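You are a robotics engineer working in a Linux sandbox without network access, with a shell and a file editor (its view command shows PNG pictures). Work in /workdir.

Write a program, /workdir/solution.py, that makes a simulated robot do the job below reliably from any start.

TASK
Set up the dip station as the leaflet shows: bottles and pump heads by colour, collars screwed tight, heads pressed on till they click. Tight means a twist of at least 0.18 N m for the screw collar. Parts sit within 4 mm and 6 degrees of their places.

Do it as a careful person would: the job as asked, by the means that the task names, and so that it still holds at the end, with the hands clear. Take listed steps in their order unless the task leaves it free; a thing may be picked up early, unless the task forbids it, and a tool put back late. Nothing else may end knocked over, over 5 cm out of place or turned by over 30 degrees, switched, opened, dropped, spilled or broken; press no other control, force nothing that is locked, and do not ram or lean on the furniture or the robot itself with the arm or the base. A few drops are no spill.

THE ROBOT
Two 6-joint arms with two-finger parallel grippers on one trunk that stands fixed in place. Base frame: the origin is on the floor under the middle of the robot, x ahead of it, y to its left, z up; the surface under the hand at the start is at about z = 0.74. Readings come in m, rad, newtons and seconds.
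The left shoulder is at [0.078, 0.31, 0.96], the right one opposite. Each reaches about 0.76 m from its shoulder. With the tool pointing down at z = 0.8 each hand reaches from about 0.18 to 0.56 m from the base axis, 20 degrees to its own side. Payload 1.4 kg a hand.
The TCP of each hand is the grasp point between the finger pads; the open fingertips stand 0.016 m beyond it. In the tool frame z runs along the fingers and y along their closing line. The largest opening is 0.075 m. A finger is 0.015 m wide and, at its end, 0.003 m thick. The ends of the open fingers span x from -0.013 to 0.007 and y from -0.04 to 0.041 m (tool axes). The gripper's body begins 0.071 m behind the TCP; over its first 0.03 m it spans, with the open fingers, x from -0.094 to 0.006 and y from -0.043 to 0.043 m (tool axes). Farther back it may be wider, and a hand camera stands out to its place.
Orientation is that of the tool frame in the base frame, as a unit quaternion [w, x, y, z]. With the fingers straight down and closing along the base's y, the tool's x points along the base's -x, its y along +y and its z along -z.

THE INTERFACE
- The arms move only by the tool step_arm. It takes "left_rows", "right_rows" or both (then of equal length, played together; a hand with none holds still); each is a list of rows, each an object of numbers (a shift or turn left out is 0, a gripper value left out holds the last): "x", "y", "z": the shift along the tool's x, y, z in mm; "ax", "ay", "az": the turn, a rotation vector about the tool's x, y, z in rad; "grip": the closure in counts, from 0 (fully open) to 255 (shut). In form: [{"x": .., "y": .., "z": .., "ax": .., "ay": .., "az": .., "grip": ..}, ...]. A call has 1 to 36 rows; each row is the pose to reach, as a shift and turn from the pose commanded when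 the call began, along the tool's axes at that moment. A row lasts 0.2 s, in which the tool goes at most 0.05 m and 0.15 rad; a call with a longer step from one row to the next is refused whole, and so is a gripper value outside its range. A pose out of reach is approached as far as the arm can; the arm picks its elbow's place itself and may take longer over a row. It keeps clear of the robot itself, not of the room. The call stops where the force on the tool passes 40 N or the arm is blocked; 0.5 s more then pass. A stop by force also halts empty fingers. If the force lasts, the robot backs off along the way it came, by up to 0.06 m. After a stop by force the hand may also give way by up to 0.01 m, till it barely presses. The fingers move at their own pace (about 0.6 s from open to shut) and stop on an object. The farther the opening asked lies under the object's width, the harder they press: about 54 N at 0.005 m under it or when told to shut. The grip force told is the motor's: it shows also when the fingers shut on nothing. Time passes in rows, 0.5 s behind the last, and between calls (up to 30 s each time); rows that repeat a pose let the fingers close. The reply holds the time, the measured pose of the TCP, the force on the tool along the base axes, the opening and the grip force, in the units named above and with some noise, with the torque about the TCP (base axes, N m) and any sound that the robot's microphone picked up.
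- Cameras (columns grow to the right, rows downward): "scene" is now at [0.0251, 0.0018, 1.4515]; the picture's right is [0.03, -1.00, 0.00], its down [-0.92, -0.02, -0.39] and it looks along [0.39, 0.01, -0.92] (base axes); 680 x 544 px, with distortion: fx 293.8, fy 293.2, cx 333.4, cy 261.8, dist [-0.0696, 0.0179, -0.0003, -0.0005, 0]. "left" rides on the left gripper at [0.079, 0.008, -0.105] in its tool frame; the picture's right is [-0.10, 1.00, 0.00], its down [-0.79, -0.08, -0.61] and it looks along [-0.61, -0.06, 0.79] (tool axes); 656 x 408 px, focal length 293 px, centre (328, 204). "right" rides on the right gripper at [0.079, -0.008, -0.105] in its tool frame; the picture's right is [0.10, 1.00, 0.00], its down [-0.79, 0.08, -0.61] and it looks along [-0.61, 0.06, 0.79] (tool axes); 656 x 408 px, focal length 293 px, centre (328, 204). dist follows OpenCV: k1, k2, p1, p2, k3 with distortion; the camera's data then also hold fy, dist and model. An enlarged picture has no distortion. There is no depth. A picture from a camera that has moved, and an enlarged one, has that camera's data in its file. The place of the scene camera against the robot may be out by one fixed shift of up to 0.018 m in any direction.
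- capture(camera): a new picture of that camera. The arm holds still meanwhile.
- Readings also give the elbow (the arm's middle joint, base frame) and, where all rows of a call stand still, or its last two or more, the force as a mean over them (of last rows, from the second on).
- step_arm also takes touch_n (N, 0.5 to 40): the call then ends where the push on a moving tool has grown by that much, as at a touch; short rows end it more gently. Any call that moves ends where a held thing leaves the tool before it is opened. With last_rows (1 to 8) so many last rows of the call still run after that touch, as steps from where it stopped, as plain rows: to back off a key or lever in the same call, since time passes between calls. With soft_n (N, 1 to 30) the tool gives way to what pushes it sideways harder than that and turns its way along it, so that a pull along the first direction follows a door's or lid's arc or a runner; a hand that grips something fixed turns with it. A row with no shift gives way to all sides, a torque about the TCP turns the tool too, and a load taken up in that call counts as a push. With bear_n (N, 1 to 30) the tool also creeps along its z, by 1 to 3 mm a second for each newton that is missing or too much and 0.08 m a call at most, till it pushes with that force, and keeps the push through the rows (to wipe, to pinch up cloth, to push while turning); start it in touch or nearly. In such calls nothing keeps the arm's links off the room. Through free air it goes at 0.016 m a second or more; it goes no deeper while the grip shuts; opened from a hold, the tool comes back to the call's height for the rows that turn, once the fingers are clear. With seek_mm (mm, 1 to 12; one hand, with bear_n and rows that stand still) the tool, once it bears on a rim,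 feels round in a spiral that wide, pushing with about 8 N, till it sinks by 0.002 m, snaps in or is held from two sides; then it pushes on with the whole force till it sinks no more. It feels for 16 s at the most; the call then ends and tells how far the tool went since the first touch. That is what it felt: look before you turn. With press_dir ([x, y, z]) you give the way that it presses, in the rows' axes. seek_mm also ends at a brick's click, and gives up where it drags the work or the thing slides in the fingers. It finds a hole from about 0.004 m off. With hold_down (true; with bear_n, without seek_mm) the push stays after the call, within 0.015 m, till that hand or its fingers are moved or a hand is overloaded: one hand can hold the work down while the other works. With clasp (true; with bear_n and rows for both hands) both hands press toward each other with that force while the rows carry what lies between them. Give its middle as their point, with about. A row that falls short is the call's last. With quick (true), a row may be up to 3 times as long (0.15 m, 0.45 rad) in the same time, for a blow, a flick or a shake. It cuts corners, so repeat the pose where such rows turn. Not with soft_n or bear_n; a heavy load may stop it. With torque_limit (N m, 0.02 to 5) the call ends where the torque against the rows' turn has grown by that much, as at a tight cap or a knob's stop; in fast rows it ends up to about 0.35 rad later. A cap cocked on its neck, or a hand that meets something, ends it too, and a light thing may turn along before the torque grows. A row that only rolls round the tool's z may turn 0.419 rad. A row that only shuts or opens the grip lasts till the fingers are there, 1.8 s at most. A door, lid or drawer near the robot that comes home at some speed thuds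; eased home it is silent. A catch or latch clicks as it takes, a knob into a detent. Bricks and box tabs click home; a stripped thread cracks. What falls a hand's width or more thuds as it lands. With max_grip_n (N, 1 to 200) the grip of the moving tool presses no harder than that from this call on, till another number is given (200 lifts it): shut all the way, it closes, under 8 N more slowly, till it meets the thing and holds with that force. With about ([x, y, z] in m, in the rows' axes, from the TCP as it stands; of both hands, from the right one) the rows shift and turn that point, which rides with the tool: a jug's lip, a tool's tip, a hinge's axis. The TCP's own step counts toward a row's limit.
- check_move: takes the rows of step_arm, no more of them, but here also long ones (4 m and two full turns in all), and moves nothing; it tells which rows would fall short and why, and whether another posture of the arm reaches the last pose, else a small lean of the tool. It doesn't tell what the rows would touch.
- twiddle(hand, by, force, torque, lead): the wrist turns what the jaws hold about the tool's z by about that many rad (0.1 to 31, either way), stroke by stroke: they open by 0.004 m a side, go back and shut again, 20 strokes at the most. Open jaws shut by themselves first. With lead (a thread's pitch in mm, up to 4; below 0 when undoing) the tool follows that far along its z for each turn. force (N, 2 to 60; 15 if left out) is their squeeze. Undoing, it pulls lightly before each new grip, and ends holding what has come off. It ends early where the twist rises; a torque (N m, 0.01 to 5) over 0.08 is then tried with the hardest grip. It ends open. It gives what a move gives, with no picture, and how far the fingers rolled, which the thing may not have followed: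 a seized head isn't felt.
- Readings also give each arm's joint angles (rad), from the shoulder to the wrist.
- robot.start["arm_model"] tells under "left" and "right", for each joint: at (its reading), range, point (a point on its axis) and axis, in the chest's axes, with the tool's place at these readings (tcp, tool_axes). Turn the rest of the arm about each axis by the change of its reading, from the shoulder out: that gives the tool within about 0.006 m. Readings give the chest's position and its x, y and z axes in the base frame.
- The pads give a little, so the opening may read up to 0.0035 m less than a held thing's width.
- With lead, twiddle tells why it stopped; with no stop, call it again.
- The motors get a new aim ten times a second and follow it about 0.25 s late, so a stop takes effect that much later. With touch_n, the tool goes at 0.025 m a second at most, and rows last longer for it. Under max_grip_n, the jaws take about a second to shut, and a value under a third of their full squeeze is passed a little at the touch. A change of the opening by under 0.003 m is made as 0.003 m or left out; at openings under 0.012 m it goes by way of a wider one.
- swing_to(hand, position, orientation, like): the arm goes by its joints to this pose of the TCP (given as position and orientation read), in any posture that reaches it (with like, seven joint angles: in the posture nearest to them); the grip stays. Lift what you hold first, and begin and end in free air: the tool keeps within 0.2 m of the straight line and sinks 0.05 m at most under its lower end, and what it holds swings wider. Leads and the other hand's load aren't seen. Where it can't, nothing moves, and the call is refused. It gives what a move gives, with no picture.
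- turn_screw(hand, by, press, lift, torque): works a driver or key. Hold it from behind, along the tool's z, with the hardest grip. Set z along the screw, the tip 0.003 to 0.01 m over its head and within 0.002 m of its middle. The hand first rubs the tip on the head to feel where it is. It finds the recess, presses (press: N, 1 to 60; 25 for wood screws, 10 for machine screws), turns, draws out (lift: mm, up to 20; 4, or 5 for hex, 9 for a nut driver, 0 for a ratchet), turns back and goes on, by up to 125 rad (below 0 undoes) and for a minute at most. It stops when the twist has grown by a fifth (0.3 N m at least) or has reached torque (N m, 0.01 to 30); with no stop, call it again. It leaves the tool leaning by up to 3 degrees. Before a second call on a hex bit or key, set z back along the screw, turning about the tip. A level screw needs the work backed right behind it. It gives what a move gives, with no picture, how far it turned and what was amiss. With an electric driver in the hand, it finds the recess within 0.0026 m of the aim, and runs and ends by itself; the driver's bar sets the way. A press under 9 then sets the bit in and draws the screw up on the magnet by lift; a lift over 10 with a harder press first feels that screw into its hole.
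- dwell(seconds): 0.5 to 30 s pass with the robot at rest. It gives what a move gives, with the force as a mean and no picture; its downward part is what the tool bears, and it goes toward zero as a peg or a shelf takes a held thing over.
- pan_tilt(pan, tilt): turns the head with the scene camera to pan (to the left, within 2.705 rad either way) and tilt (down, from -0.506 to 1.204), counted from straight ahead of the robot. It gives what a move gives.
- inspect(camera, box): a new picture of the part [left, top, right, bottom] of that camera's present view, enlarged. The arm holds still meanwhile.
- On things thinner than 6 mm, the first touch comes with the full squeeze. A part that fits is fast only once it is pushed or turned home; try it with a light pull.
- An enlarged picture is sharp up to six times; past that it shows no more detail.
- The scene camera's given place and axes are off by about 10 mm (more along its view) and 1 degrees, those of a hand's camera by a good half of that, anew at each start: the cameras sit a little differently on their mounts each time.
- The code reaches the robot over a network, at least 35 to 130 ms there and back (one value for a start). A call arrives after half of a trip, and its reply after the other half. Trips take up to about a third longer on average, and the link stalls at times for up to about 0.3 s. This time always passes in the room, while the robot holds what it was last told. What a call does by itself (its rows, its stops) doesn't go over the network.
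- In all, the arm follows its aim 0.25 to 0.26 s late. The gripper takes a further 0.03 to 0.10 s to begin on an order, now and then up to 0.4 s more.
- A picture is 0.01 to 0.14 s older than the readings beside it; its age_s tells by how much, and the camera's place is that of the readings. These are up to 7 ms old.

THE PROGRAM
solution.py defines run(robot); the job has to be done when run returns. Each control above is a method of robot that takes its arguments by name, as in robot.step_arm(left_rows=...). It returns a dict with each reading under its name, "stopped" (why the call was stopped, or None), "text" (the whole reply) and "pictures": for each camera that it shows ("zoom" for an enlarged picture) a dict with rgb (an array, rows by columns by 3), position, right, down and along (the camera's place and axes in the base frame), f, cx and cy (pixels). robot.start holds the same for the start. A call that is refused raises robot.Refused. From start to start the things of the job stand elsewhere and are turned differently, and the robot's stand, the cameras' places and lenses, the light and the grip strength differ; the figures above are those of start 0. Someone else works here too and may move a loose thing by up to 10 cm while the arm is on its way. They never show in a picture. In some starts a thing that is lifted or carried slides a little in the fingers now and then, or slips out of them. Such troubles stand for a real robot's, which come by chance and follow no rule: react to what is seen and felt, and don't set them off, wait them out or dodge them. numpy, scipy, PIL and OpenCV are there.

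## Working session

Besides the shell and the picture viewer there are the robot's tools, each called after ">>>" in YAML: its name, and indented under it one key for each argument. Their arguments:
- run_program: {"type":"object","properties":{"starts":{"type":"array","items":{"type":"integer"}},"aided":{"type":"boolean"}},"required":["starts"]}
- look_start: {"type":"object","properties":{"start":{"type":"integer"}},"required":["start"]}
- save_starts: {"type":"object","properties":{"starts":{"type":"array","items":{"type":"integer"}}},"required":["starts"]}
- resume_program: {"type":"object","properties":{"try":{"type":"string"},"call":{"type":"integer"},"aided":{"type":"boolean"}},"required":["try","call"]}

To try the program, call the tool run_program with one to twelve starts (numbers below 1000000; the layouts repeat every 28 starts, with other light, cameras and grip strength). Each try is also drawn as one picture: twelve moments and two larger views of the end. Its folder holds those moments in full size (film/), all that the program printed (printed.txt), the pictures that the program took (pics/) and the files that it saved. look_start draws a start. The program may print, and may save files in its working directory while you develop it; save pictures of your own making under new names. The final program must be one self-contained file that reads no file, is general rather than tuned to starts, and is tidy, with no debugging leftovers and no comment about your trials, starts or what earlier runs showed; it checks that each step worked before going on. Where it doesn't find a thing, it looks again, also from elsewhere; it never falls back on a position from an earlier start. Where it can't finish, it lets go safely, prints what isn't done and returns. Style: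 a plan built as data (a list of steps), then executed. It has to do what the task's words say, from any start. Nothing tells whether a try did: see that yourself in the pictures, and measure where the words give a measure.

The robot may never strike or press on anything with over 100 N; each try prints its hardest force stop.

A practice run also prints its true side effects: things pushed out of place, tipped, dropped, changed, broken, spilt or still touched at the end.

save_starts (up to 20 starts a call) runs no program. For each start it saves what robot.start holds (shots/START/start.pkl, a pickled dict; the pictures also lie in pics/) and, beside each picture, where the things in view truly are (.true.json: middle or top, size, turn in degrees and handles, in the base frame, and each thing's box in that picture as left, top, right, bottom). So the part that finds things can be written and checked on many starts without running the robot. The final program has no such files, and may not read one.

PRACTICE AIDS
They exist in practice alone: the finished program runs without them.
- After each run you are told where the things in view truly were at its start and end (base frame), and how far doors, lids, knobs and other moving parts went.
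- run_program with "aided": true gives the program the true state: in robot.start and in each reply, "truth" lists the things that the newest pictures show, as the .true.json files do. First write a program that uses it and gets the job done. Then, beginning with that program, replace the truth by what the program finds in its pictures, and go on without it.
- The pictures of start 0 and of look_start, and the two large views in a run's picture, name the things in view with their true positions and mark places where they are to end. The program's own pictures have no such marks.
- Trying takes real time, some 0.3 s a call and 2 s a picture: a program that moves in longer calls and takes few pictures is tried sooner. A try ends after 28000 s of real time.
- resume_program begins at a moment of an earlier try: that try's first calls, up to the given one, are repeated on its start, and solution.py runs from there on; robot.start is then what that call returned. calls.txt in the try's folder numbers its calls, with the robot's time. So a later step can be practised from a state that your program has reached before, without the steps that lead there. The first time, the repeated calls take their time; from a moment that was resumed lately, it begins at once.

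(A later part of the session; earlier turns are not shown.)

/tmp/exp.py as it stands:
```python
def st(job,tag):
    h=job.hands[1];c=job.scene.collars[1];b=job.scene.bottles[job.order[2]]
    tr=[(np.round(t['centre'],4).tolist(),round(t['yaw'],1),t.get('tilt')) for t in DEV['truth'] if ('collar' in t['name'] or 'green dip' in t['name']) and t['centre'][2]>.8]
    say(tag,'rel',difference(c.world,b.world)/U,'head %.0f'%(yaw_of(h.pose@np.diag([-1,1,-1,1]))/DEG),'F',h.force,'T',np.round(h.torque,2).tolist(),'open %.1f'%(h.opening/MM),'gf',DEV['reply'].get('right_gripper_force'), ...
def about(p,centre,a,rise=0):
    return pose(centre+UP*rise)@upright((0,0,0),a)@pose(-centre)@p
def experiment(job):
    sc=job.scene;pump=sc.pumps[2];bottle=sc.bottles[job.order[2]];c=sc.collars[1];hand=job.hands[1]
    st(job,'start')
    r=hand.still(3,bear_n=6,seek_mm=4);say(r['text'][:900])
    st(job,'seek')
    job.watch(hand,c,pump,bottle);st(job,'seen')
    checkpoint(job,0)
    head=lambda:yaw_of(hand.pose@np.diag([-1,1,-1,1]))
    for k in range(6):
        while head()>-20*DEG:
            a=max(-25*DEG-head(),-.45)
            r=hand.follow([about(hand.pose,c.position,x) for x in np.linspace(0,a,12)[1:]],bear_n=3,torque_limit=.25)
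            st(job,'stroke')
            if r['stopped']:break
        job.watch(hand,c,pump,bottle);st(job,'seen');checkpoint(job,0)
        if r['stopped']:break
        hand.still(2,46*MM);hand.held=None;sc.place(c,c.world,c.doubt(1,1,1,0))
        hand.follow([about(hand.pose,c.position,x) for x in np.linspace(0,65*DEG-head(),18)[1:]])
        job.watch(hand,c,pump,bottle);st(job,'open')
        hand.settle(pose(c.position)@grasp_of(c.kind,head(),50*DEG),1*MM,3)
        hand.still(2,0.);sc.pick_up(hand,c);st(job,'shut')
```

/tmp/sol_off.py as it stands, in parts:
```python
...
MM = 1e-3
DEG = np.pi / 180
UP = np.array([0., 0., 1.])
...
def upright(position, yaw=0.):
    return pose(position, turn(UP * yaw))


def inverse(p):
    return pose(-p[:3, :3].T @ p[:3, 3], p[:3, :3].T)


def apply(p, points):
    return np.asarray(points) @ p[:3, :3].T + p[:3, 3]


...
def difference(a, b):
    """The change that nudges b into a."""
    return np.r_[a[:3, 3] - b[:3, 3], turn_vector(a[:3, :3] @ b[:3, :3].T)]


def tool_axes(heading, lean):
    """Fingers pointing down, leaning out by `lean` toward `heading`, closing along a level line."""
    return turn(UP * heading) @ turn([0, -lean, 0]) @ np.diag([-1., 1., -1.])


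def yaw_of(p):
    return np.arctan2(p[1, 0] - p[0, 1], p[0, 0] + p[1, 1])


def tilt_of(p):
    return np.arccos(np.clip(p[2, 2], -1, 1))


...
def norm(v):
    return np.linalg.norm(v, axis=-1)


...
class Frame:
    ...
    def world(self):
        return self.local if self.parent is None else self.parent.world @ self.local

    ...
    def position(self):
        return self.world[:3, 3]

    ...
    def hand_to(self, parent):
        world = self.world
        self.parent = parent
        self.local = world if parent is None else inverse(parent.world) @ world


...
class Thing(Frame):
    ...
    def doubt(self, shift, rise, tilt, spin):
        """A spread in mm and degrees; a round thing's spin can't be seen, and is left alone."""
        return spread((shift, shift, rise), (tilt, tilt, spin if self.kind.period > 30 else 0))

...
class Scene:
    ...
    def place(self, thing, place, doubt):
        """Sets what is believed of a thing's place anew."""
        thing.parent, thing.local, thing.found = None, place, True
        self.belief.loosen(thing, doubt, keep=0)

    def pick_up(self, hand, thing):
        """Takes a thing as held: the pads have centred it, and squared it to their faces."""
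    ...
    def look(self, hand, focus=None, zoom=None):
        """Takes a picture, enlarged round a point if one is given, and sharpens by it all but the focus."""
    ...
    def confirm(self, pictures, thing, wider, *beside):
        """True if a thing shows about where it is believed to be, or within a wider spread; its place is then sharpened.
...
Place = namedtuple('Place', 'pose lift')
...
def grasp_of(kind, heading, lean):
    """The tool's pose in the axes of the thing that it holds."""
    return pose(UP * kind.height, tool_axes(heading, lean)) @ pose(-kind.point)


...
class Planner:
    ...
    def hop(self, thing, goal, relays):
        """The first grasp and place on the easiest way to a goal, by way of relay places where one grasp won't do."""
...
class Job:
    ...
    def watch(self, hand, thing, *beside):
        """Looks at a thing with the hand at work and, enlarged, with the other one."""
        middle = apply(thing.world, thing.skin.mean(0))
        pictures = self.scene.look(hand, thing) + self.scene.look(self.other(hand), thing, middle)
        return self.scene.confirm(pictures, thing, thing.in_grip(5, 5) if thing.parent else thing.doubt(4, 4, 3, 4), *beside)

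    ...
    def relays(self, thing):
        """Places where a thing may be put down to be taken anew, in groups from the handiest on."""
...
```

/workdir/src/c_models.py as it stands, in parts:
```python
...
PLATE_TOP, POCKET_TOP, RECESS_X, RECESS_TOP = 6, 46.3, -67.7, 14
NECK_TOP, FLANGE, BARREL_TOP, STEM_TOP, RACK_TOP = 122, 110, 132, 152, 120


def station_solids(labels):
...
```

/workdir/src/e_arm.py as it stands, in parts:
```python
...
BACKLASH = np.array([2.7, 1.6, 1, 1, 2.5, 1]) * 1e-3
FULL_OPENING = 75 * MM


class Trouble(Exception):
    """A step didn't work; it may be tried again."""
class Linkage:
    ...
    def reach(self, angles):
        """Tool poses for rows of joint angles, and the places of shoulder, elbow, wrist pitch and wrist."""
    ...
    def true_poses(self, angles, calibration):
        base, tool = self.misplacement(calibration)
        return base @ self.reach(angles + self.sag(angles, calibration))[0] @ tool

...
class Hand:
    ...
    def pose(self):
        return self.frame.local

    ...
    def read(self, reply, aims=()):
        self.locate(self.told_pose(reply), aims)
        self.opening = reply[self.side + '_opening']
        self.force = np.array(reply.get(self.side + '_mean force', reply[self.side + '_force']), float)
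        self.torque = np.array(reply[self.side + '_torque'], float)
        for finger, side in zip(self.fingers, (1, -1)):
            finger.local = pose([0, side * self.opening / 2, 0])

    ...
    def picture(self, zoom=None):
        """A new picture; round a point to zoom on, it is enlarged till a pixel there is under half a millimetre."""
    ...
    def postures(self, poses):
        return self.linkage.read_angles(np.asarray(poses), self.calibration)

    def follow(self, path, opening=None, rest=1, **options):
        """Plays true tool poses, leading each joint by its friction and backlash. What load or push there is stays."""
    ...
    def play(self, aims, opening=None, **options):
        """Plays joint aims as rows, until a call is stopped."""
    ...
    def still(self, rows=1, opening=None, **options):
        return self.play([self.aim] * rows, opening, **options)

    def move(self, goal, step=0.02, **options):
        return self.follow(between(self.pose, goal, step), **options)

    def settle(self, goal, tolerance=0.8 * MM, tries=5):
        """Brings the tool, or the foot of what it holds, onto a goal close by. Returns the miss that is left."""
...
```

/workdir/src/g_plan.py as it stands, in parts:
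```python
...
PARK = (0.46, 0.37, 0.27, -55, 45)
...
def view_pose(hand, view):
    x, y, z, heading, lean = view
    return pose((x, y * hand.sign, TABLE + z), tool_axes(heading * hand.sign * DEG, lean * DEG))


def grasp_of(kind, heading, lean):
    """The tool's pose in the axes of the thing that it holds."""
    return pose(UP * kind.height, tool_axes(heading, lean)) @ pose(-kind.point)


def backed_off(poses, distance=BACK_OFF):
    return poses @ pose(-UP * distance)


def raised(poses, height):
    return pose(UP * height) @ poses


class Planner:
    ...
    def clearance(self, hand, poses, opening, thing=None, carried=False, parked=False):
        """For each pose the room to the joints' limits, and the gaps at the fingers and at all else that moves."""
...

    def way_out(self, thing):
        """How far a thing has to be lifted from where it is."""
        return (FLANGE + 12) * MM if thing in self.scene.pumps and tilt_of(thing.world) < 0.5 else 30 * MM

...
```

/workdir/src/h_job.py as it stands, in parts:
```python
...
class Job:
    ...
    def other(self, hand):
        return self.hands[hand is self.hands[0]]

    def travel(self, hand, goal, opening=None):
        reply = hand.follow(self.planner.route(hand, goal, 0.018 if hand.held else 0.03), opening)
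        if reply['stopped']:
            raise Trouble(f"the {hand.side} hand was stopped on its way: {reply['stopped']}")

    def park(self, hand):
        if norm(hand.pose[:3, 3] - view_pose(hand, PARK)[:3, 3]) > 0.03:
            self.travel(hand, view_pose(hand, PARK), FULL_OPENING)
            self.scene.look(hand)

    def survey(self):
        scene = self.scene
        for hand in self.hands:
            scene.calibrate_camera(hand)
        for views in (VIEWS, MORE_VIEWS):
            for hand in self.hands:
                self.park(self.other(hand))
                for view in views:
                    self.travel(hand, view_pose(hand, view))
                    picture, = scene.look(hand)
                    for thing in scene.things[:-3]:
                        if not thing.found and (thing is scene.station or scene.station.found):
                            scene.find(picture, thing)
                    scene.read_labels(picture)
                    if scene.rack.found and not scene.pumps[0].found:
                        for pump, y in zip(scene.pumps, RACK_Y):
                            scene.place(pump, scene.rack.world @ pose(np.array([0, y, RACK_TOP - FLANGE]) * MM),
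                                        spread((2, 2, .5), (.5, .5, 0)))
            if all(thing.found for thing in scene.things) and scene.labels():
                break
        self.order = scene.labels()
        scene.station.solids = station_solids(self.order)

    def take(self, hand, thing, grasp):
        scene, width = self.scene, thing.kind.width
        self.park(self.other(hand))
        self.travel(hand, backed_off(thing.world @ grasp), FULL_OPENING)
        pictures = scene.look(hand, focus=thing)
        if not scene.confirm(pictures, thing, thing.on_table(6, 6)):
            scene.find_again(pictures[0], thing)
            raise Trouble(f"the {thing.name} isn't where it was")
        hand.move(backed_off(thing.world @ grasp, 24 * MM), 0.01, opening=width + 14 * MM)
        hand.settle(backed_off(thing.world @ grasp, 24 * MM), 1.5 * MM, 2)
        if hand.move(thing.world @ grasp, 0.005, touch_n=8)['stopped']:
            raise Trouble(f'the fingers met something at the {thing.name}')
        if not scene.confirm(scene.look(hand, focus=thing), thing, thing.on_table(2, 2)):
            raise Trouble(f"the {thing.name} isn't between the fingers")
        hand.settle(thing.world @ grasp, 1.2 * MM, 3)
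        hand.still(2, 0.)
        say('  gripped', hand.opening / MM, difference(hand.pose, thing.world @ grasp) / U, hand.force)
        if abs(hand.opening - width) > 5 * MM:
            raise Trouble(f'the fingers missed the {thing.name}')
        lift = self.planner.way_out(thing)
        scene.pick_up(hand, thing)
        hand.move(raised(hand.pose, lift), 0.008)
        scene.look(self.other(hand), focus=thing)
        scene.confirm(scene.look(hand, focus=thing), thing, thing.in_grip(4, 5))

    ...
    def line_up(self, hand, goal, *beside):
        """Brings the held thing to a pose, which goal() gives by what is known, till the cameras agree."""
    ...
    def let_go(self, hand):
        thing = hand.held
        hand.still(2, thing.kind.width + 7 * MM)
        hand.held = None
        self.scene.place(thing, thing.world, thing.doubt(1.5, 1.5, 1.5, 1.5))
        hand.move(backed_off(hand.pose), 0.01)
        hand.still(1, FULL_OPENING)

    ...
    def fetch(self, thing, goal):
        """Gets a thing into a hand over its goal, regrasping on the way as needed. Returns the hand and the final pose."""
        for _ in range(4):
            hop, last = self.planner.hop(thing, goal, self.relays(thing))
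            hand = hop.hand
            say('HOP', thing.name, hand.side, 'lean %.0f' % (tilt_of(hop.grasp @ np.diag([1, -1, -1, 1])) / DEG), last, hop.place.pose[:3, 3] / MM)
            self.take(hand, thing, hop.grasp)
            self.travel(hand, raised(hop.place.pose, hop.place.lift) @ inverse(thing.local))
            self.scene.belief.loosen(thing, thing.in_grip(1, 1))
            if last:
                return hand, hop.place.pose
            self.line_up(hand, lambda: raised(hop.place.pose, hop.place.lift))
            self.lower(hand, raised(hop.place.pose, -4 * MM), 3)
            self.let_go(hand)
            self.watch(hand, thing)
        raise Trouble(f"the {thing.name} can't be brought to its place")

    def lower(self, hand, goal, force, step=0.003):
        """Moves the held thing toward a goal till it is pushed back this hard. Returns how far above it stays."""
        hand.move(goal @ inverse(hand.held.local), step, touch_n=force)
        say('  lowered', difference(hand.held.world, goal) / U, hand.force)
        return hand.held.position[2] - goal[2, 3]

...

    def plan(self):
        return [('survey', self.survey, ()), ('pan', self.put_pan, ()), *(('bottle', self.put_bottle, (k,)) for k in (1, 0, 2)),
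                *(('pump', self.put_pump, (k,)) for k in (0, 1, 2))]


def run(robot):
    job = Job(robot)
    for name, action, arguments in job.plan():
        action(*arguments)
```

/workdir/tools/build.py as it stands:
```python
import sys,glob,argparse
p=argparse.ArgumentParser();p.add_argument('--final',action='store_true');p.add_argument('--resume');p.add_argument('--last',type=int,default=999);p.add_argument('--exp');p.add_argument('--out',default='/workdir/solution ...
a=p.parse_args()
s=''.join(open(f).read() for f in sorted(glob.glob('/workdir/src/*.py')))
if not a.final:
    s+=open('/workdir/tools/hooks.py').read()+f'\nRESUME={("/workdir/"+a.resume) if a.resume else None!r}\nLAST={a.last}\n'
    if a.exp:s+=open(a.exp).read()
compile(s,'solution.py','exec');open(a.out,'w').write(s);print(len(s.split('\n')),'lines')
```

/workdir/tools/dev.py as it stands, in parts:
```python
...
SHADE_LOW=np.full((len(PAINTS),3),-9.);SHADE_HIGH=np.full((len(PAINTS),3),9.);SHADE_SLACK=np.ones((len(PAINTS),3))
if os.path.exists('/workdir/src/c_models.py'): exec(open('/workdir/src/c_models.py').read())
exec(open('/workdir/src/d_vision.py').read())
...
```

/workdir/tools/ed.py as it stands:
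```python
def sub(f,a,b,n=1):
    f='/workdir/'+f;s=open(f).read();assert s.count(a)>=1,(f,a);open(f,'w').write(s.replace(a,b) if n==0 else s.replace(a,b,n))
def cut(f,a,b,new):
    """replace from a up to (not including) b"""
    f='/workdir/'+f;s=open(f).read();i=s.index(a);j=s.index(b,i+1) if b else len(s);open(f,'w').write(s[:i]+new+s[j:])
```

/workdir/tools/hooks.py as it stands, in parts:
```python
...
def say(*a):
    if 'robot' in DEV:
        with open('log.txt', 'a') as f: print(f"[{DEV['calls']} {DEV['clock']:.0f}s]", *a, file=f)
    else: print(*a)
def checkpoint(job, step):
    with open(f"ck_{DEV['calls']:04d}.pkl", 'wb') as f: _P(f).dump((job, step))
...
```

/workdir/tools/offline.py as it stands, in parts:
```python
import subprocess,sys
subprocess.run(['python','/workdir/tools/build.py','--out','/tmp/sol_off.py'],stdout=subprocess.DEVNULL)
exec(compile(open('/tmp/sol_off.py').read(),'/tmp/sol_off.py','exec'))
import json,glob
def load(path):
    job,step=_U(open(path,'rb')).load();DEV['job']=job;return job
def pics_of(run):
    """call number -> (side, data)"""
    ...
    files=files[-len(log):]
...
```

```bash
cd /workdir; python - <<'E'
s=open('/tmp/exp.py').read()
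s=s[:s.index('def experiment')]+'''def experiment(job):
    sc=job.scene;pump=sc.pumps[2];bottle=sc.bottles[job.order[2]];c=sc.collars[1];hand=job.hands[1]
    st(job,'start')
    head=lambda:yaw_of(hand.pose@np.diag([-1,1,-1,1]))
    for k in range(6):
        hand.still(2,46*MM);hand.held=None;sc.place(c,c.world,c.doubt(1.5,6,2,0))
        job.watch(hand,c,pump,bottle);st(job,'open')
        hand.follow([about(hand.pose,c.position,x) for x in np.linspace(0,65*DEG-head(),18)[1:]])
        job.watch(hand,c,pump,bottle);st(job,'back');checkpoint(job,0)
        hand.settle(pose(np.r_[bottle.position[:2],c.position[2]])@grasp_of(c.kind,head(),55*DEG),1*MM,3)
        hand.still(2,0.);sc.pick_up(hand,c);st(job,'shut')
        centre=np.r_[bottle.position[:2],c.position[2]]
        while head()>-20*DEG:
            a=max(-25*DEG-head(),-.8)
            r=hand.follow([about(hand.pose,centre,x,x*2*MM) for x in np.linspace(0,a,21)[1:]],torque_limit=.25)
            st(job,'stroke')
            if r['stopped']:break
        job.watch(hand,c,pump,bottle);st(job,'seen');checkpoint(job,0)
        if r['stopped']:break
'''
open('/tmp/exp.py','w').write(s)
E
python tools/build.py --exp /tmp/exp.py --resume runs/015_start3/ck_0287.pkl
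```

```text
1545 lines
```

>>> resume_program:
  try: "015_start3"
  call: 287
  aided: true

```text
start 3: the program ran to its end; ended at 535 s after 77 calls; force stops 0; side effects: dip collar is still touched; picture: runs/018_start3/film.png
truly, at the start (base frame, m): drip pan middle [0.405, 0.263, 0.752], turned -78.0 degrees; red dip bottle middle [0.645, 0.315, 0.801], turned -88.0 degrees; pump middle [0.628, -0.24, 0.826], turned -90.0 degrees; yellow dip bottle middle [0.535, 0.241, 0.801], turned -68.0 degrees; pump middle [0.628, -0.3, 0.826], turned -90.0 degrees; green dip bottle middle [0.499, 0.411, 0.801], turned -95.0 degrees; pump middle [0.628, -0.36, 0.826], turned -90.0 degrees; screw collar middle [0.525, -0.2, 0.749], turned -119.0 degrees; red pump head middle [0.329, -0.181, 0.752], turned 167.0 degrees; screw collar middle [0.495, -0.274, 0.749], turned -79.0 degrees; yellow pump head middle [0.441, -0.348, 0.752], turned -146.0 degrees; screw collar middle [0.539, -0.37, 0.749], turned -53.0 degrees; green pump head middle [0.342, -0.038, 0.752], turned -168.0 degrees
truly, at the end (base frame, m): drip pan middle [0.539, 0.0, 0.758], turned -90.0 degrees; red dip bottle middle [0.609, 0.085, 0.807], turned -90.0 degrees; pump middle [0.609, 0.087, 0.834], turned -59.0 degrees; yellow dip bottle middle [0.609, -0.001, 0.807], turned -90.0 degrees; pump middle [0.61, -0.001, 0.834], turned -60.0 degrees; green dip bottle middle [0.608, -0.085, 0.807], turned -91.0 degrees; pump middle [0.608, -0.086, 0.834], turned -68.0 degrees; screw collar middle [0.525, -0.2, 0.749], turned -119.0 degrees; red pump head middle [0.329, -0.181, 0.752], turned 167.0 degrees; screw collar middle [0.607, -0.086, 0.867], turned 134.0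 degrees; yellow pump head middle [0.441, -0.348, 0.752], turned -146.0 degrees; screw collar middle [0.539, -0.37, 0.749], turned -53.0 degrees; green pump head middle [0.342, -0.038, 0.752], turned -168.0 degrees; leaflet middle [0.809, 0.17, 0.873], turned -82.0 degrees
```

```bash
cd /workdir; grep -v "look\|found\|confirm" runs/018_start3/log.txt | cut -c1-230 | tail -70
```

```text
[287 0s] start rel [  3.    1.7 122.1   0.5  -1.1 -60. ] head 28 F [-3.6 -1.2  0.4] T [0.02, -0.05, 0.01] open 36.0 gf 49.6 [([0.609, -0.085, 0.807], -90.0, 0), ([0.612, -0.083, 0.878], -47.0, 1)]
[290 397s] open rel [  0.5   0.3 116.1  -0.1  -0.5 -60.2] head 28 F [-2.7 -0.7 -0. ] T [0.02, -0.01, -0.02] open 46.1 gf None [([0.608, -0.085, 0.807], -90.0, 0), ([0.608, -0.085, 0.871], -54.0, 0)]
[293 403s] back rel [  0.5   0.5 116.1  -0.   -0.5 -60.1] head 64 F [-4.1 -0.9 -0.5] T [-0.02, -0.01, -0.04] open 46.1 gf None [([0.608, -0.085, 0.807], -90.0, 0), ([0.608, -0.085, 0.871], -54.0, 0)]
[297 409s] shut rel [  1.8  -0.2 116.1   0.   -0.8 -60.1] head 65 F [ 1.1 -0.5  3.1] T [-0.02, -0.04, -0.02] open 36.8 gf 52.2 [([0.609, -0.085, 0.807], -90.0, 1), ([0.61, -0.085, 0.871], -53.0, 1)]
[298 414s] stroke rel [   1.5   -1.3  116.5   -0.5   -1.  -105.6] head 19 F [2.3 0.8 0. ] T [-0.12, 0.04, 0.03] open 36.8 gf 52.1 [([0.608, -0.086, 0.807], -91.0, 1), ([0.609, -0.086, 0.871], -99.0, 1)]
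[299 419s] stroke rel [   0.3   -1.7  116.7   -1.1   -0.7 -149.7] head -25 F [-3.  -1.4 -0.1] T [-0.02, 0.04, 0.06] open 36.8 gf 51.7 [([0.608, -0.086, 0.807], -91.0, 1), ([0.608, -0.087, 0.871], -143.0, 1)]
[301 419s] seen rel [   0.1   -1.   115.5   -1.2   -0.5 -149.7] head -25 F [-3.  -1.4 -0.1] T [-0.02, 0.04, 0.06] open 36.8 gf None [([0.608, -0.086, 0.807], -91.0, 1), ([0.608, -0.087, 0.871], -143.0, 1)]
[304 422s] open rel [   0.2    0.3  115.3   -1.    -0.4 -150.1] head -25 F [-0.5 -0.3  0.4] T [0.0, 0.01, 0.02] open 46.8 gf None [([0.608, -0.085, 0.807], -90.0, 0), ([0.608, -0.085, 0.87], -142.0, 0)]
[307 428s] back rel [   0.4    0.4  115.4   -0.6   -0.3 -150.1] head 64 F [-2.5 -0.7  0.1] T [0.0, -0.03, -0.04] open 46.8 gf None [([0.608, -0.085, 0.807], -90.0, 0), ([0.608, -0.085, 0.87], -142.0, 0)]
[309 432s] shut rel [  -0.4    0.8  115.4   -0.5   -0.4 -150.1] head 65 F [-1.2 -0.   0.5] T [0.02, -0.05, -0.02] open 36.5 gf 52.2 [([0.608, -0.085, 0.807], -90.0, 0), ([0.608, -0.085, 0.87], -142.0, 0)]
[310 437s] stroke rel [ -0.6   0.9 114.1   0.2   0.4 164.6] head 19 F [1.9 1.2 1.4] T [-0.03, 0.06, 0.06] open 36.5 gf 51.6 [([0.608, -0.085, 0.807], -91.0, 0), ([0.608, -0.085, 0.87], 173.0, 0)]
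[311 442s] stroke rel [  0.5   0.2 113.5  -0.1   0.3 120.1] head -25 F [-2.5 -2.1  3.2] T [0.01, 0.01, 0.05] open 36.5 gf 51.8 [([0.609, -0.085, 0.807], -90.0, 0), ([0.609, -0.085, 0.869], 128.0, 0)]
[313 442s] seen rel [  0.3   0.5 114.7  -0.2   0.4 120.2] head -25 F [-2.5 -2.1  3.2] T [0.01, 0.01, 0.05] open 36.5 gf None [([0.609, -0.085, 0.807], -90.0, 0), ([0.609, -0.085, 0.869], 128.0, 0)]
[316 444s] open rel [ -3.2  -0.9 110.    0.6   1.5 120. ] head -25 F [-3.  -2.2  0.6] T [0.02, -0.03, 0.04] open 46.5 gf None [([0.608, -0.085, 0.807], -90.0, 0), ([0.608, -0.085, 0.869], 128.0, 0)]
[319 450s] back rel [  0.4   0.1 114.6   0.3  -0.2 119.9] head 64 F [-2.1 -0.1  1.3] T [-0.03, -0.02, -0.04] open 46.5 gf None [([0.608, -0.086, 0.807], -90.0, 0), ([0.608, -0.086, 0.869], 128.0, 0)]
[323 456s] shut rel [ -0.9   0.8 114.6   0.7  -0.2 119.9] head 63 F [3.  0.3 0. ] T [-0.01, 0.09, 0.01] open 36.5 gf 51.5 [([0.607, -0.086, 0.807], -90.0, 0), ([0.607, -0.085, 0.87], 128.0, 0)]
[324 460s] stroke rel [ -0.1   0.9 114.    0.5  -0.5  74.3] head 18 F [ 1.8  0.9 -0.8] T [-0.01, -0.02, 0.08] open 36.5 gf 51.6 [([0.608, -0.085, 0.807], -91.0, 0), ([0.607, -0.085, 0.869], 82.0, 0)]
[325 465s] stroke rel [  0.5   1.1 113.7   0.1  -0.5  31.9] head -25 F [-2.  -2.4 -0.6] T [0.03, 0.05, 0.06] open 36.5 gf 52.0 [([0.608, -0.085, 0.807], -91.0, 0), ([0.608, -0.084, 0.869], 40.0, 0)]
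[327 465s] seen rel [  0.4   0.6 113.8   0.2  -0.1  32. ] head -25 F [-2.  -2.4 -0.6] T [0.03, 0.05, 0.06] open 36.5 gf None [([0.608, -0.085, 0.807], -91.0, 0), ([0.608, -0.084, 0.869], 40.0, 0)]
[330 468s] open rel [  0.3   0.1 113.8   0.    0.1  32. ] head -25 F [-2.6 -2.2  0.2] T [-0.04, 0.0, 0.03] open 46.6 gf None [([0.608, -0.085, 0.807], -91.0, 0), ([0.608, -0.085, 0.869], 40.0, 0)]
[333 474s] back rel [  0.2   0.4 113.8   0.2  -0.   31.9] head 64 F [-3.2  0.1  0.3] T [-0.04, 0.0, -0.04] open 46.6 gf None [([0.608, -0.085, 0.807], -90.0, 0), ([0.608, -0.085, 0.869], 41.0, 0)]
[335 478s] shut rel [ -0.6   0.8 113.8   0.2  -0.   31.9] head 65 F [ 0.   0.6 -0.1] T [0.13, -0.06, -0.03] open 36.8 gf 51.9 [([0.608, -0.086, 0.807], -90.0, 0), ([0.608, -0.086, 0.869], 41.0, 0)]
[336 484s] stroke rel [  0.4   0.6 113.7  -0.   -0.6 -13.2] head 20 F [3.2 0.8 0.4] T [-0.05, 0.1, 0.06] open 36.8 gf 51.6 [([0.608, -0.085, 0.807], -91.0, 0), ([0.608, -0.085, 0.868], -4.0, 0)]
[337 489s] stroke rel [  0.9  -0.  113.6  -0.1  -0.9 -57.9] head -25 F [-1.4 -2.5  0.9] T [-0.05, 0.12, 0.07] open 37.0 gf 51.5 [([0.608, -0.085, 0.807], -91.0, 0), ([0.608, -0.085, 0.868], -49.0, 0)]
[339 489s] seen rel [  0.3   0.3 113.2  -0.4  -0.5 -57.8] head -25 F [-1.4 -2.5  0.9] T [-0.05, 0.12, 0.07] open 37.0 gf None [([0.608, -0.085, 0.807], -91.0, 0), ([0.608, -0.085, 0.868], -49.0, 0)]
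[342 492s] open rel [  0.5   0.5 113.4   0.1  -0.6 -58.2] head -26 F [-2.5 -1.8  0.2] T [0.02, -0.02, 0.0] open 46.9 gf None [([0.608, -0.085, 0.807], -91.0, 0), ([0.608, -0.085, 0.868], -50.0, 0)]
[345 497s] back rel [  0.6   1.  113.2   0.4  -0.1 -58.3] head 64 F [-3.4  0.7  0.8] T [-0.01, -0.04, -0.01] open 46.9 gf None [([0.607, -0.085, 0.807], -90.0, 0), ([0.607, -0.085, 0.868], -49.0, 0)]
[347 502s] shut rel [  0.6   1.  113.2   0.4  -0.1 -58.3] head 65 F [-1.5 -0.3  0.1] T [0.05, -0.07, 0.0] open 36.3 gf 52.0 [([0.608, -0.085, 0.807], -90.0, 0), ([0.608, -0.085, 0.868], -49.0, 0)]
[348 507s] stroke rel [   0.9    0.8  113.     0.5   -0.9 -103.8] head 19 F [ 1.   1.2 -0.9] T [0.02, 0.06, 0.06] open 36.3 gf 52.2 [([0.608, -0.085, 0.807], -91.0, 0), ([0.608, -0.085, 0.868], -94.0, 0)]
[349 512s] stroke rel [   0.8    0.3  113.     0.5   -1.4 -147.8] head -25 F [-3.2 -2.3  1.5] T [0.08, 0.12, 0.04] open 36.3 gf 52.5 [([0.608, -0.085, 0.807], -91.0, 0), ([0.608, -0.085, 0.867], -138.0, 0)]
[351 512s] seen rel [   0.2    0.3  112.6    0.2   -1.4 -147.7] head -25 F [-3.2 -2.3  1.5] T [0.08, 0.12, 0.04] open 36.3 gf None [([0.608, -0.085, 0.807], -91.0, 0), ([0.608, -0.085, 0.867], -138.0, 0)]
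[354 514s] open rel [  -0.     1.2  110.2   -0.2   -1.1 -148. ] head -25 F [-2.1 -1.6  0.5] T [0.04, -0.01, 0.03] open 46.3 gf None [([0.608, -0.085, 0.807], -91.0, 0), ([0.608, -0.085, 0.867], -138.0, 0)]
[357 520s] back rel [   0.5    0.7  112.4   -0.     0.4 -148. ] head 64 F [-4.1 -0.5  0.6] T [-0.02, -0.01, -0.05] open 46.3 gf None [([0.607, -0.085, 0.807], -90.0, 0), ([0.607, -0.085, 0.867], -137.0, 0)]
[360 525s] shut rel [   0.2    0.8  112.4   -0.2    0.5 -148. ] head 64 F [ 0.1 -0.1  0.8] T [-0.03, -0.06, 0.02] open 37.0 gf 51.8 [([0.608, -0.085, 0.807], -90.0, 0), ([0.609, -0.085, 0.867], -137.0, 1)]
[361 530s] stroke rel [  0.4   0.  112.1  -0.7  -0.1 166.7] head 19 F [ 2.1 -0.1  0.3] T [-0.11, 0.05, 0.08] open 37.0 gf 51.9 [([0.608, -0.085, 0.807], -91.0, 0), ([0.608, -0.086, 0.867], 178.0, 0)]
[362 535s] stroke rel [  0.   -0.4 112.3  -0.6   0.2 122.3] head -25 F [-2.3 -2.2 -1. ] T [-0.06, 0.02, 0.04] open 37.0 gf 51.3 [([0.608, -0.085, 0.807], -91.0, 0), ([0.607, -0.086, 0.867], 134.0, 0)]
[364 535s] seen rel [ -0.1  -0.1 111.8  -0.2   0.4 122.4] head -25 F [-2.3 -2.2 -1. ] T [-0.06, 0.02, 0.04] open 37.0 gf None [([0.608, -0.085, 0.807], -91.0, 0), ([0.607, -0.086, 0.867], 134.0, 0)]
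[364 535s] END
```

```bash
cd /workdir; python - <<'E'
s=open('/tmp/exp.py').read()
s=s.replace("range(6)","range(8)").replace("job.watch(hand,c,pump,bottle);st(job,'open')","pass").replace(";st(job,'back')","").replace(";st(job,'shut')","").replace("        job.watch(hand,c,pump,bottle);st(job,'seen');checkpoint(job,0)\n","")
s+='''    say(r['text'][-700:]);job.watch(hand,c,pump,bottle);st(job,'seen');checkpoint(job,0)
    for k in range(14):
        r=hand.play([hand.postures([about(hand.linkage.true_poses(hand.aim[None],hand.calibration)[0],centre,-.025)])[0]]*3)
        hand.picture();st(job,'more')
'''
open('/tmp/exp.py','w').write(s)
E
python tools/build.py --exp /tmp/exp.py --resume runs/018_start3/ck_0364.pkl; tail -3 runs/018_start3/calls.txt
```

```text
1548 lines
362 534.7 s step_arm
363 534.8 s capture
364 535.3 s inspect
```

>>> resume_program:
  try: "018_start3"
  call: 364
  aided: true

```text
start 3: the program ran to its end; ended at 610 s after 56 calls; force stops 0; side effects: dip collar is still touched; picture: runs/019_start3/film.png
truly, at the start (base frame, m): drip pan middle [0.405, 0.263, 0.752], turned -78.0 degrees; red dip bottle middle [0.645, 0.315, 0.801], turned -88.0 degrees; pump middle [0.628, -0.24, 0.826], turned -90.0 degrees; yellow dip bottle middle [0.535, 0.241, 0.801], turned -68.0 degrees; pump middle [0.628, -0.3, 0.826], turned -90.0 degrees; green dip bottle middle [0.499, 0.411, 0.801], turned -95.0 degrees; pump middle [0.628, -0.36, 0.826], turned -90.0 degrees; screw collar middle [0.525, -0.2, 0.749], turned -119.0 degrees; red pump head middle [0.329, -0.181, 0.752], turned 167.0 degrees; screw collar middle [0.495, -0.274, 0.749], turned -79.0 degrees; yellow pump head middle [0.441, -0.348, 0.752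], turned -146.0 degrees; screw collar middle [0.539, -0.37, 0.749], turned -53.0 degrees; green pump head middle [0.342, -0.038, 0.752], turned -168.0 degrees
truly, at the end (base frame, m): drip pan middle [0.539, 0.0, 0.758], turned -90.0 degrees; red dip bottle middle [0.609, 0.085, 0.807], turned -90.0 degrees; pump middle [0.609, 0.087, 0.834], turned -59.0 degrees; yellow dip bottle middle [0.609, -0.001, 0.807], turned -90.0 degrees; pump middle [0.61, -0.001, 0.834], turned -60.0 degrees; green dip bottle middle [0.608, -0.085, 0.807], turned -91.0 degrees; pump middle [0.609, -0.084, 0.834], turned -69.0 degrees; screw collar middle [0.525, -0.2, 0.749], turned -119.0 degrees; red pump head middle [0.329, -0.181, 0.752], turned 167.0 degrees; screw collar middle [0.608, -0.084, 0.865], turned -78.0 degrees; yellow pump head middle [0.441, -0.348, 0.752], turned -146.0 degrees; screw collar middle [0.539, -0.37, 0.749], turned -53.0 degrees; green pump head middle [0.342, -0.038, 0.752], turned -168.0 degrees; leaflet middle [0.809, 0.17, 0.873], turned -82.0 degrees
```

```bash
cd /workdir; grep -v "look\|found\|confirm" runs/019_start3/log.txt | cut -c1-250 | sed 's/gf None//; s/\[(\[0.60[0-9], -0.08[0-9], 0.807\],//' | tail -60
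```

```text
[364 0s] start rel [  0.2   0.  112.5  -0.3   0.2 122.2] head -25 F [-2.1 -2.   1.3] T [-0.05, -0.01, 0.07] open 37.0 gf 51.9  -91.0, 0), ([0.607, -0.086, 0.867], 134.0, 0)]
[372 551s] stroke rel [  0.8  -0.1 110.3  -0.6   0.   76.9] head 19 F [-0.7 -0.1  1.8] T [-0.13, 0.04, 0.02] open 35.8 gf 51.3  -91.0, 0), ([0.608, -0.085, 0.866], 90.0, 0)]
[373 556s] stroke rel [  0.4  -0.9 110.   -0.7   0.2  32.8] head -25 F [-2.  -2.   1.5] T [-0.08, 0.07, 0.03] open 35.8 gf 51.5  -91.0, 0), ([0.608, -0.085, 0.866], 46.0, 0)]
[381 570s] stroke rel [  0.4  -0.3 110.4   0.1  -0.4 -12.9] head 19 F [ 3.   0.8 -0.9] T [-0.03, -0.05, 0.06] open 37.2 gf 52.2  -91.0, 0), ([0.608, -0.086, 0.866], 2.0, 0)]
[382 575s] stroke rel [  0.2  -0.4 110.1  -0.   -0.5 -56.8] head -25 F [-2.9 -1.8  0.8] T [-0.02, 0.03, 0.06] open 37.2 gf 52.1  -91.0, 0), ([0.607, -0.086, 0.865], -41.0, 0)]
[390 589s]    robot: right stopped in row 11 (right hand): the torque grew by the amount asked; the commanded pose is now the measured one 
[390 589s] stroke rel [  0.   -0.2 109.7  -0.3  -1.3 -79.5] head 43 F [-1.6  0.4 -2.3] T [0.1, -0.16, 0.0] open 35.7 gf 51.9  -91.0, 0), ([0.609, -0.085, 0.865], -62.0, 0)]
[390 589s] , 0.288, 0.0, 1.477, 1.143, 0.843, -1.311]
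left_elbow: [0.1481, 0.3359, 1.213]
right_position: [0.6066, -0.0919, 0.8613]
right_orientation: [0.406, -0.322, 0.839, 0.163]
right_force: [-1.6, 0.4, -2.3]
right_torque: [0.1, -0.16, 0.0]
right_opening: 0.0357
right_gripper_force: 51.9
right_joint angles: [0.283, 0.771, 0.0, 1.456, 0.063, 1.211, -0.284]
right_elbow: [0.256, -0.2431, 1.1489]
right joints allow a turn about the tool's z of: [2.269, -1.745]
chest position: [0.0, 0.0, 0.96]
chest axes: [[1.0, 0.0, -0.0001], [0.0, 1.0, 0.0], [0.0001, 0.0, 1.0]]
head pan, tilt: [-0.052, 1.089]
stopped in row 11 (right hand): the torque grew by the amount asked; the commanded pose is now the measured one
[392 589s] seen rel [  0.5   0.2 110.3   0.   -1.4 -79.6] head 43 F [-1.6  0.4 -2.3] T [0.1, -0.16, 0.0] open 35.7   -91.0, 0), ([0.609, -0.085, 0.865], -62.0, 0)]
[394 592s] more rel [ -0.2   1.  110.   -0.1  -1.5 -79.7] head 43 F [ 1.1 -1.3  1.7] T [0.01, 0.06, 0.17] open 35.7   -91.0, 0), ([0.608, -0.084, 0.865], -62.0, 0)]
[396 593s] more rel [  0.1   1.  110.2  -0.1  -1.6 -81. ] head 41 F [ 0.5 -2.4  3.1] T [0.03, 0.04, 0.29] open 35.7   -91.0, 0), ([0.608, -0.084, 0.865], -64.0, 0)]
[398 595s] more rel [ -0.1   1.1 109.9  -0.   -1.7 -82.1] head 40 F [ 0.8 -2.2  1.8] T [0.13, 0.06, 0.3] open 35.7   -91.0, 0), ([0.608, -0.084, 0.865], -65.0, 0)]
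[400 596s] more rel [ -0.    1.1 110.5   0.   -1.8 -83.2] head 39 F [ 0.9 -1.9  3. ] T [0.08, 0.1, 0.3] open 35.7   -91.0, 0), ([0.608, -0.084, 0.865], -66.0, 0)]
[402 598s] more rel [ -0.    1.2 110.4  -0.   -1.9 -84.7] head 38 F [ 1.1 -2.2  2.8] T [0.09, 0.14, 0.36] open 35.7   -91.0, 0), ([0.608, -0.084, 0.865], -67.0, 0)]
[404 599s] more rel [  0.2   1.9 110.5  -0.3  -1.9 -85.9] head 37 F [-2.7 -4.1  2.7] T [0.15, 0.01, 0.45] open 35.7   -91.0, 1), ([0.608, -0.084, 0.865], -69.0, 1)]
[406 600s] more rel [ -0.7   1.3 110.   -0.2  -2.  -86.9] head 36 F [ 2.5 -2.8  1.6] T [0.16, 0.14, 0.6] open 35.7   -91.0, 1), ([0.608, -0.084, 0.865], -70.0, 1)]
[408 602s] more rel [  0.1   1.8 110.6  -0.3  -2.  -88.4] head 34 F [-1.1 -4.1  2.6] T [0.19, 0.17, 0.6] open 35.7   -91.0, 1), ([0.608, -0.084, 0.865], -71.0, 1)]
[410 603s] more rel [  0.1   1.4 110.6  -0.2  -2.  -89.6] head 33 F [ 1.3 -3.2  2.4] T [0.22, 0.2, 0.64] open 35.7   -91.0, 1), ([0.608, -0.084, 0.865], -72.0, 1)]
[412 604s] more rel [ -0.    1.6 110.1  -0.3  -1.9 -90.6] head 32 F [ 0.  -3.8  2. ] T [0.21, 0.05, 0.7] open 35.7   -91.0, 1), ([0.608, -0.084, 0.865], -73.0, 1)]
[414 606s] more rel [  0.3   1.8 110.6  -0.2  -2.  -92.2] head 30 F [ 0.9 -3.6  3.6] T [0.23, 0.24, 0.75] open 35.7   -91.0, 1), ([0.608, -0.084, 0.865], -75.0, 1)]
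[416 607s] more rel [  0.3   2.2 110.6  -0.4  -2.  -93.5] head 29 F [-1.7 -5.1  2.2] T [0.32, 0.06, 0.84] open 35.7   -91.0, 1), ([0.608, -0.084, 0.865], -76.0, 1)]
[418 609s] more rel [ -0.1   2.1 109.8  -0.4  -2.1 -94.9] head 28 F [ 0.8 -4.5  3.2] T [0.32, 0.21, 0.87] open 35.7   -91.0, 1), ([0.608, -0.084, 0.865], -78.0, 1)]
[420 610s] more rel [ -0.2   2.4 110.1  -0.6  -2.1 -95.8] head 27 F [-0.6 -5.9  0. ] T [0.5, 0.09, 1.07] open 35.7   -91.0, 1), ([0.608, -0.084, 0.865], -78.0, 1)]
[420 610s] END
```

```bash
cd /workdir; cat > /tmp/b.py <<'E'
exec(open('/workdir/tools/offline.py').read())
np.set_printoptions(precision=2)
job=load('/workdir/runs/018_start3/ck_0364.pkl');sc=job.scene;h=job.hands[1]
L=[l for l in pickle.load(open('/workdir/runs/019_start3/log.pkl','rb')) if l['name']=='step_arm']
X=[];Y=[]
for l in L:
    q=l['angles'];p=h.linkage.reach(q[None])[0][0]
    J=np.array([difference(x,p) for x in h.linkage.reach(q+1e-5*np.eye(6))[0]])/1e-5
    tau=-J@np.r_[l['force'],l['torque']];X.append(l['aim']-q);Y.append(tau)
    if l['call']>389:print(l['call'],(l['aim']-q)*1e3,tau)
X=np.array(X);Y=np.array(Y)
for j in range(6):print(j,np.polyfit(X[:,j],Y[:,j],1),np.corrcoef(X[:,j],Y[:,j])[0,1])
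for k,colour in enumerate(job.order):
    head=sc.heads[colour];b=sc.bottles[colour]
    h.held=None;sc.collars[1].hand_to(None)
    t=time.time();hop,last=job.planner.hop(head,Place(pose(b.position+UP*154*MM,sc.station.world[:3,:3]),22*MM),job.relays(head))
    print(colour,head.position,yaw_of(head.world)/DEG,hop.hand.side,last,'lean',tilt_of(hop.grasp@np.diag([1,-1,-1,1]))/DEG,yaw_of(hop.grasp@np.diag([-1,1,-1,1]))/DEG,hop.place.pose[:3,3],yaw_of(hop.place.pose)/DEG,time.time()-t)
E
python /tmp/b.py
```

```text
390 [ 2.7 -1.6  1.  -1.   2.5  1. ] [-0.55 -1.26 -1.1  -0.42  0.15 -0.03]
393 [  4.34  -4.8    8.67 -12.57  19.58  19.7 ] [ 0.77  0.96  0.77  0.31 -0.08  0.14]
395 [  4.63  -5.05   8.34 -11.58  20.97  22.34] [ 1.11  1.7   1.09  0.39 -0.05  0.23]
397 [ 5.26 -3.67  4.64 -7.28 24.94 25.89] [ 1.05  1.    0.69  0.27 -0.01  0.17]
399 [ 6.88 -3.33  3.81 -7.23 30.59 32.18] [0.92 1.67 1.18 0.45 0.03 0.18]
401 [ 6.15 -2.79  2.19 -4.27 29.71 30.4 ] [1.08 1.53 1.09 0.41 0.01 0.21]
403 [  5.89  -5.3   10.66 -13.23  31.39  34.42] [ 1.24  1.19 -0.03 -0.25  0.08  0.26]
405 [ 7.62 -1.69  1.07 -4.65 39.65 40.31] [1.43 0.99 0.99 0.46 0.02 0.37]
407 [ 5.93 -3.43  4.92 -7.77 34.2  39.48] [ 1.41  1.16  0.22 -0.12  0.12  0.3 ]
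409 [ 7.9  -1.76  0.51 -2.94 40.83 41.7 ] [1.36 1.27 0.89 0.31 0.14 0.32]
411 [ 9.23 -3.52  6.66 -8.46 46.91 47.74] [1.37 1.01 0.43 0.11 0.13 0.42]
413 [ 8.6  -2.01  0.5  -1.65 44.91 44.33] [1.44 1.84 1.14 0.36 0.19 0.38]
415 [ 8.56 -2.68  3.79 -4.82 46.32 46.75] [ 1.56  0.96 -0.07 -0.2   0.22  0.44]
417 [ 7.85 -1.52 -0.84  1.08 43.78 46.5 ] [1.76 1.64 0.91 0.28 0.19 0.44]
419 [ 9.71 -1.88  3.31 -5.48 53.57 53.92] [ 2.04 -0.17 -0.67 -0.38  0.27  0.5 ]
0 [197.37  -0.36] 0.7833217506536486
1 [-68.7    0.62] -0.5370853910010116
2 [39.71  0.1 ] 0.43917357754511505
3 [-20.86  -0.06] -0.7006079584450745
4 [1.34 0.04] 0.1478239267315462
5 [7.83 0.  ] 0.9062284771197477
red [ 0.32 -0.2   0.74] -104.17990610226559 left True lean 50.00000000000001 -14.999999999999998 [0.61 0.07 0.9 ] -1.4767577508342673 0.33330202102661133
yellow [ 0.44 -0.37  0.74] -56.17277403801291 right True lean 50.00000000000001 29.999999999999996 [ 0.61 -0.01  0.9 ] -1.4767577508342673 0.30618834495544434
green [ 0.35 -0.06  0.74] -79.56456236669517 right True lean 50.00000000000001 45.00000000000001 [ 0.61 -0.1   0.9 ] -1.4767577508342673 0.3675081729888916
```

```bash
cd /workdir; python - <<'E'
exec(open('tools/ed.py').read())
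sub('src/c_models.py',"NECK_TOP, FLANGE, BARREL_TOP, STEM_TOP, RACK_TOP = 122, 110, 132, 152, 120\n","NECK_TOP, FLANGE, BARREL_TOP, STEM_TOP, RACK_TOP = 122, 110, 132, 152, 120\nTHREAD_START, THREAD_END, PITCH, SOCKET = 116, 110, 3, 10\n")
sub('src/e_arm.py',"FULL_OPENING = 75 * MM\n","COMPLIANCE = np.array([1 / 70, 1 / 70, 1 / 70, 1 / 12, 1 / 12, 1 / 12])\nFULL_OPENING = 75 * MM\n")
sub('src/e_arm.py',"    def move(self, goal, step=0.02, **options):","""    def press(self, force, rows):
        \"\"\"Adds to the downward push, leading each soft joint by what it gives, so that the tool keeps its pose.\"\"\"
        here, *moved = self.linkage.reach(np.vstack([self.angles, self.angles + 1e-4 * np.eye(6)]))[0][:, 2, 3]
        give = force * COMPLIANCE * (here - np.array(moved)) / 1e-4
        return self.play([self.aim + give * min(row / rows, 1) for row in range(1, rows + 3)])

    def move(self, goal, step=0.02, **options):""")
sub('src/g_plan.py',"def grasp_of(","""def watch_pose(hand, point):
    \"\"\"The parking pose, turned so that a point shows below the fingertips.\"\"\"
    place = view_pose(hand, PARK)[:3, 3]
    heading, slope = np.arctan2(*(point - place)[1::-1]), np.arctan2(norm((point - place)[:2]) + 0.13, (place - point)[2])
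    return pose(place, tool_axes(heading, min(slope - 19 * DEG, 62 * DEG)))


def swung(p, centre, angle, rise=0.):
    \"\"\"A pose turned about the upright through a centre.\"\"\"
    return upright(centre + UP * rise, angle) @ pose(-centre) @ p


def grasp_of(""")
sub('src/g_plan.py',"    def way_out(self, thing):","""    def arc(self, thing):
        \"\"\"The hand, lean and two headings between which a round thing can be turned farthest where it sits.\"\"\"
        headings, arcs = np.arange(-90, 91, 5) * DEG, []
        for hand in self.scene.hands:
            for lean in np.array([50, 60, 70]) * DEG:
                poses = pose(thing.position) @ np.array([grasp_of(thing.kind, heading, lean) for heading in headings])
                room, fingers, body = self.clearance(hand, poses, thing.kind.width + 10 * MM, thing, parked=True)
                ends = np.flatnonzero(np.diff(np.r_[0, (room > 0.1) & (fingers > 1.5 * MM) & (body > 12 * MM), 0]))
                arcs += [(min(b - a, 19) - 3 * lean, hand, lean, headings[b - 1], headings[a]) for a, b in ends.reshape(-1, 2)]
        if not arcs:
            raise Trouble(f'there is no room to turn the {thing.name}')
        return max(arcs, key=lambda arc: arc[0])[1:]

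    def way_out(self, thing):""")
cut('src/h_job.py',"    def park(self, hand):","    def survey(self):","""    def park(self, hand, point=None):
        \"\"\"Takes a hand aside, from where it looks at a point if one is given.\"\"\"
        goal = view_pose(hand, PARK) if point is None else watch_pose(hand, point)
        if norm(difference(hand.pose, goal) * [1, 1, 1, *[0 if point is None else .3] * 3]) > 0.03:
            self.travel(hand, goal, FULL_OPENING)
            self.scene.look(hand)

""")
sub('src/h_job.py',"""            self.take(hand, thing, hop.grasp)
""","""            self.park(self.other(hand), raised(hop.place.pose, hop.place.lift)[:3, 3])
            self.take(hand, thing, hop.grasp)
""")
sub('src/h_job.py',"""        self.park(self.other(hand))
        self.travel(hand, backed_off(thing.world @ grasp), FULL_OPENING)""","""        self.travel(hand, backed_off(thing.world @ grasp), FULL_OPENING)""")
cut('src/h_job.py',"    def plan(self):","def run(robot):","""    def put_collar(self, pocket):
        pump, bottle, collar = self.scene.pumps[pocket], self.scene.bottles[self.order[pocket]], self.scene.collars[pocket]
        top = raised(pump.world, STEM_TOP * MM)
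        hand, goal = self.fetch(collar, Place(raised(bottle.world, THREAD_START * MM), top[2, 3] - bottle.position[2] - (THREAD_START - 10) * MM))
        self.line_up(hand, lambda: pose(apply(pump.world, UP * (STEM_TOP - 3) * MM + UP * 8 * MM), goal[:3, :3]), pump, bottle)
        for height in (STEM_TOP - 12, BARREL_TOP - 12, FLANGE - 4):
            self.lower(hand, pose(apply(pump.world, UP * height * MM), goal[:3, :3]), 3)
        self.let_go(hand)
        self.scene.place(collar, pose(apply(bottle.world, UP * THREAD_START * MM), goal[:3, :3]), collar.doubt(1, 3, 1, 0))
        self.watch(hand, collar, pump, bottle)
        collar.seated = True
        say('HUNG', difference(collar.world, bottle.world) / U)

    def screw_collar(self, pocket):
        scene = self.scene
        pump, bottle, collar = scene.pumps[pocket], scene.bottles[self.order[pocket]], scene.collars[pocket]
        hand, lean, first, last = self.planner.arc(collar)
        last, width = max(last, first - 100 * DEG), collar.kind.width
        say('ARC', hand.side, lean / DEG, first / DEG, last / DEG)
        self.park(self.other(hand), collar.position)
        grasp = lambda heading: pose(collar.position) @ grasp_of(collar.kind, heading, lean)
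        self.travel(hand, backed_off(grasp(first)), width + 14 * MM)
        self.watch(hand, collar, pump, bottle)
        hand.move(grasp(first), 0.006, touch_n=8)
        turned = 0
        while turned < 8 * np.pi:
            scene.confirm(scene.look(hand, collar), collar, collar.doubt(1, 2, 1, 0), pump, bottle)
            hand.settle(grasp(first), 1.2 * MM, 3)
            hand.still(2, 0.)
            start = hand.pose
            reply = hand.follow([swung(start, collar.position, angle, angle * PITCH * MM / (2 * np.pi))
                                 for angle in -np.arange(0.06, first - last, 0.06)], torque_limit=0.3)
            stroke = -yaw_of(hand.pose @ inverse(start))
            turned += stroke
            say('  stroke %.0f %.0f' % (stroke / DEG, turned / DEG), np.round(hand.torque, 2).tolist(), hand.force, difference(collar.world, bottle.world)[:3] / MM)
            if reply['stopped']:
                for _ in range(8):
                    hand.follow([swung(hand.pose, collar.position, -0.03)], rest=3)
                    say('    twist', -yaw_of(hand.pose @ inverse(start)) / DEG, np.round(hand.torque, 2).tolist())
                    if hand.torque[2] > 0.45:
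                        break
            height = max(collar.position[2] - stroke * PITCH * MM / (2 * np.pi), bottle.position[2] + THREAD_END * MM)
            scene.place(collar, pose(np.r_[apply(bottle.world, UP * THREAD_END * MM)[:2], height]), collar.doubt(.5, .7, .5, 0))
            hand.still(2, width + 10 * MM)
            if reply['stopped']:
                break
            hand.follow([grasp(heading) for heading in np.linspace(first - stroke, first, int(stroke / 0.12) + 2)[1:]])
        hand.move(backed_off(hand.pose), 0.01)
        self.watch(hand, collar, pump, bottle)
        say('TIGHT', difference(collar.world, bottle.world) / U)

    def put_head(self, pocket):
        scene = self.scene
        pump, bottle, head = scene.pumps[pocket], scene.bottles[self.order[pocket]], scene.heads[self.order[pocket]]
        over = lambda height: pose(apply(pump.world, UP * (STEM_TOP * MM + height)), scene.station.world[:3, :3])
        hand, _ = self.fetch(head, Place(over(-SOCKET * MM), (SOCKET + 10) * MM))
        self.line_up(hand, lambda: over(4 * MM), pump, bottle)
        checkpoint(self, -2)
        self.lower(hand, over(-20 * MM), 3, 0.002)
        self.watch(hand, head, pump, bottle)
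        say('ON', difference(head.world, over(0)) / U)
        for _ in range(8):
            reply = hand.press(4, 2)
            say('  press', difference(head.world, over(0)) / U, hand.force, np.round(hand.torque, 2).tolist(), (hand.aim - hand.angles) * 1e3)
            self.watch(hand, head, pump, bottle)
            if 'click' in reply['text'] or reply['stopped']:
                break
        say(list(reply))
        hand.press(-4 * (_ + 1), 4)
        head.seated = True
        self.let_go(hand)
        self.watch(hand, head, pump, bottle)
        say('HEAD', difference(head.world, over(0)) / U)

    def plan(self):
        return [('survey', self.survey, ()), ('pan', self.put_pan, ()), *(('bottle', self.put_bottle, (k,)) for k in (1, 0, 2)),
                *(('pump', self.put_pump, (k,)) for k in (0, 1, 2)),
                *((name, action, (k,)) for k in (0, 1, 2) for name, action in (('collar', self.put_collar), ('screw', self.screw_collar))),
                *(('head', self.put_head, (k,)) for k in (1, 0, 2))]


""")
E
python tools/build.py --resume runs/015_start3/ck_0251.pkl --last 15
```

```text
1631 lines
```

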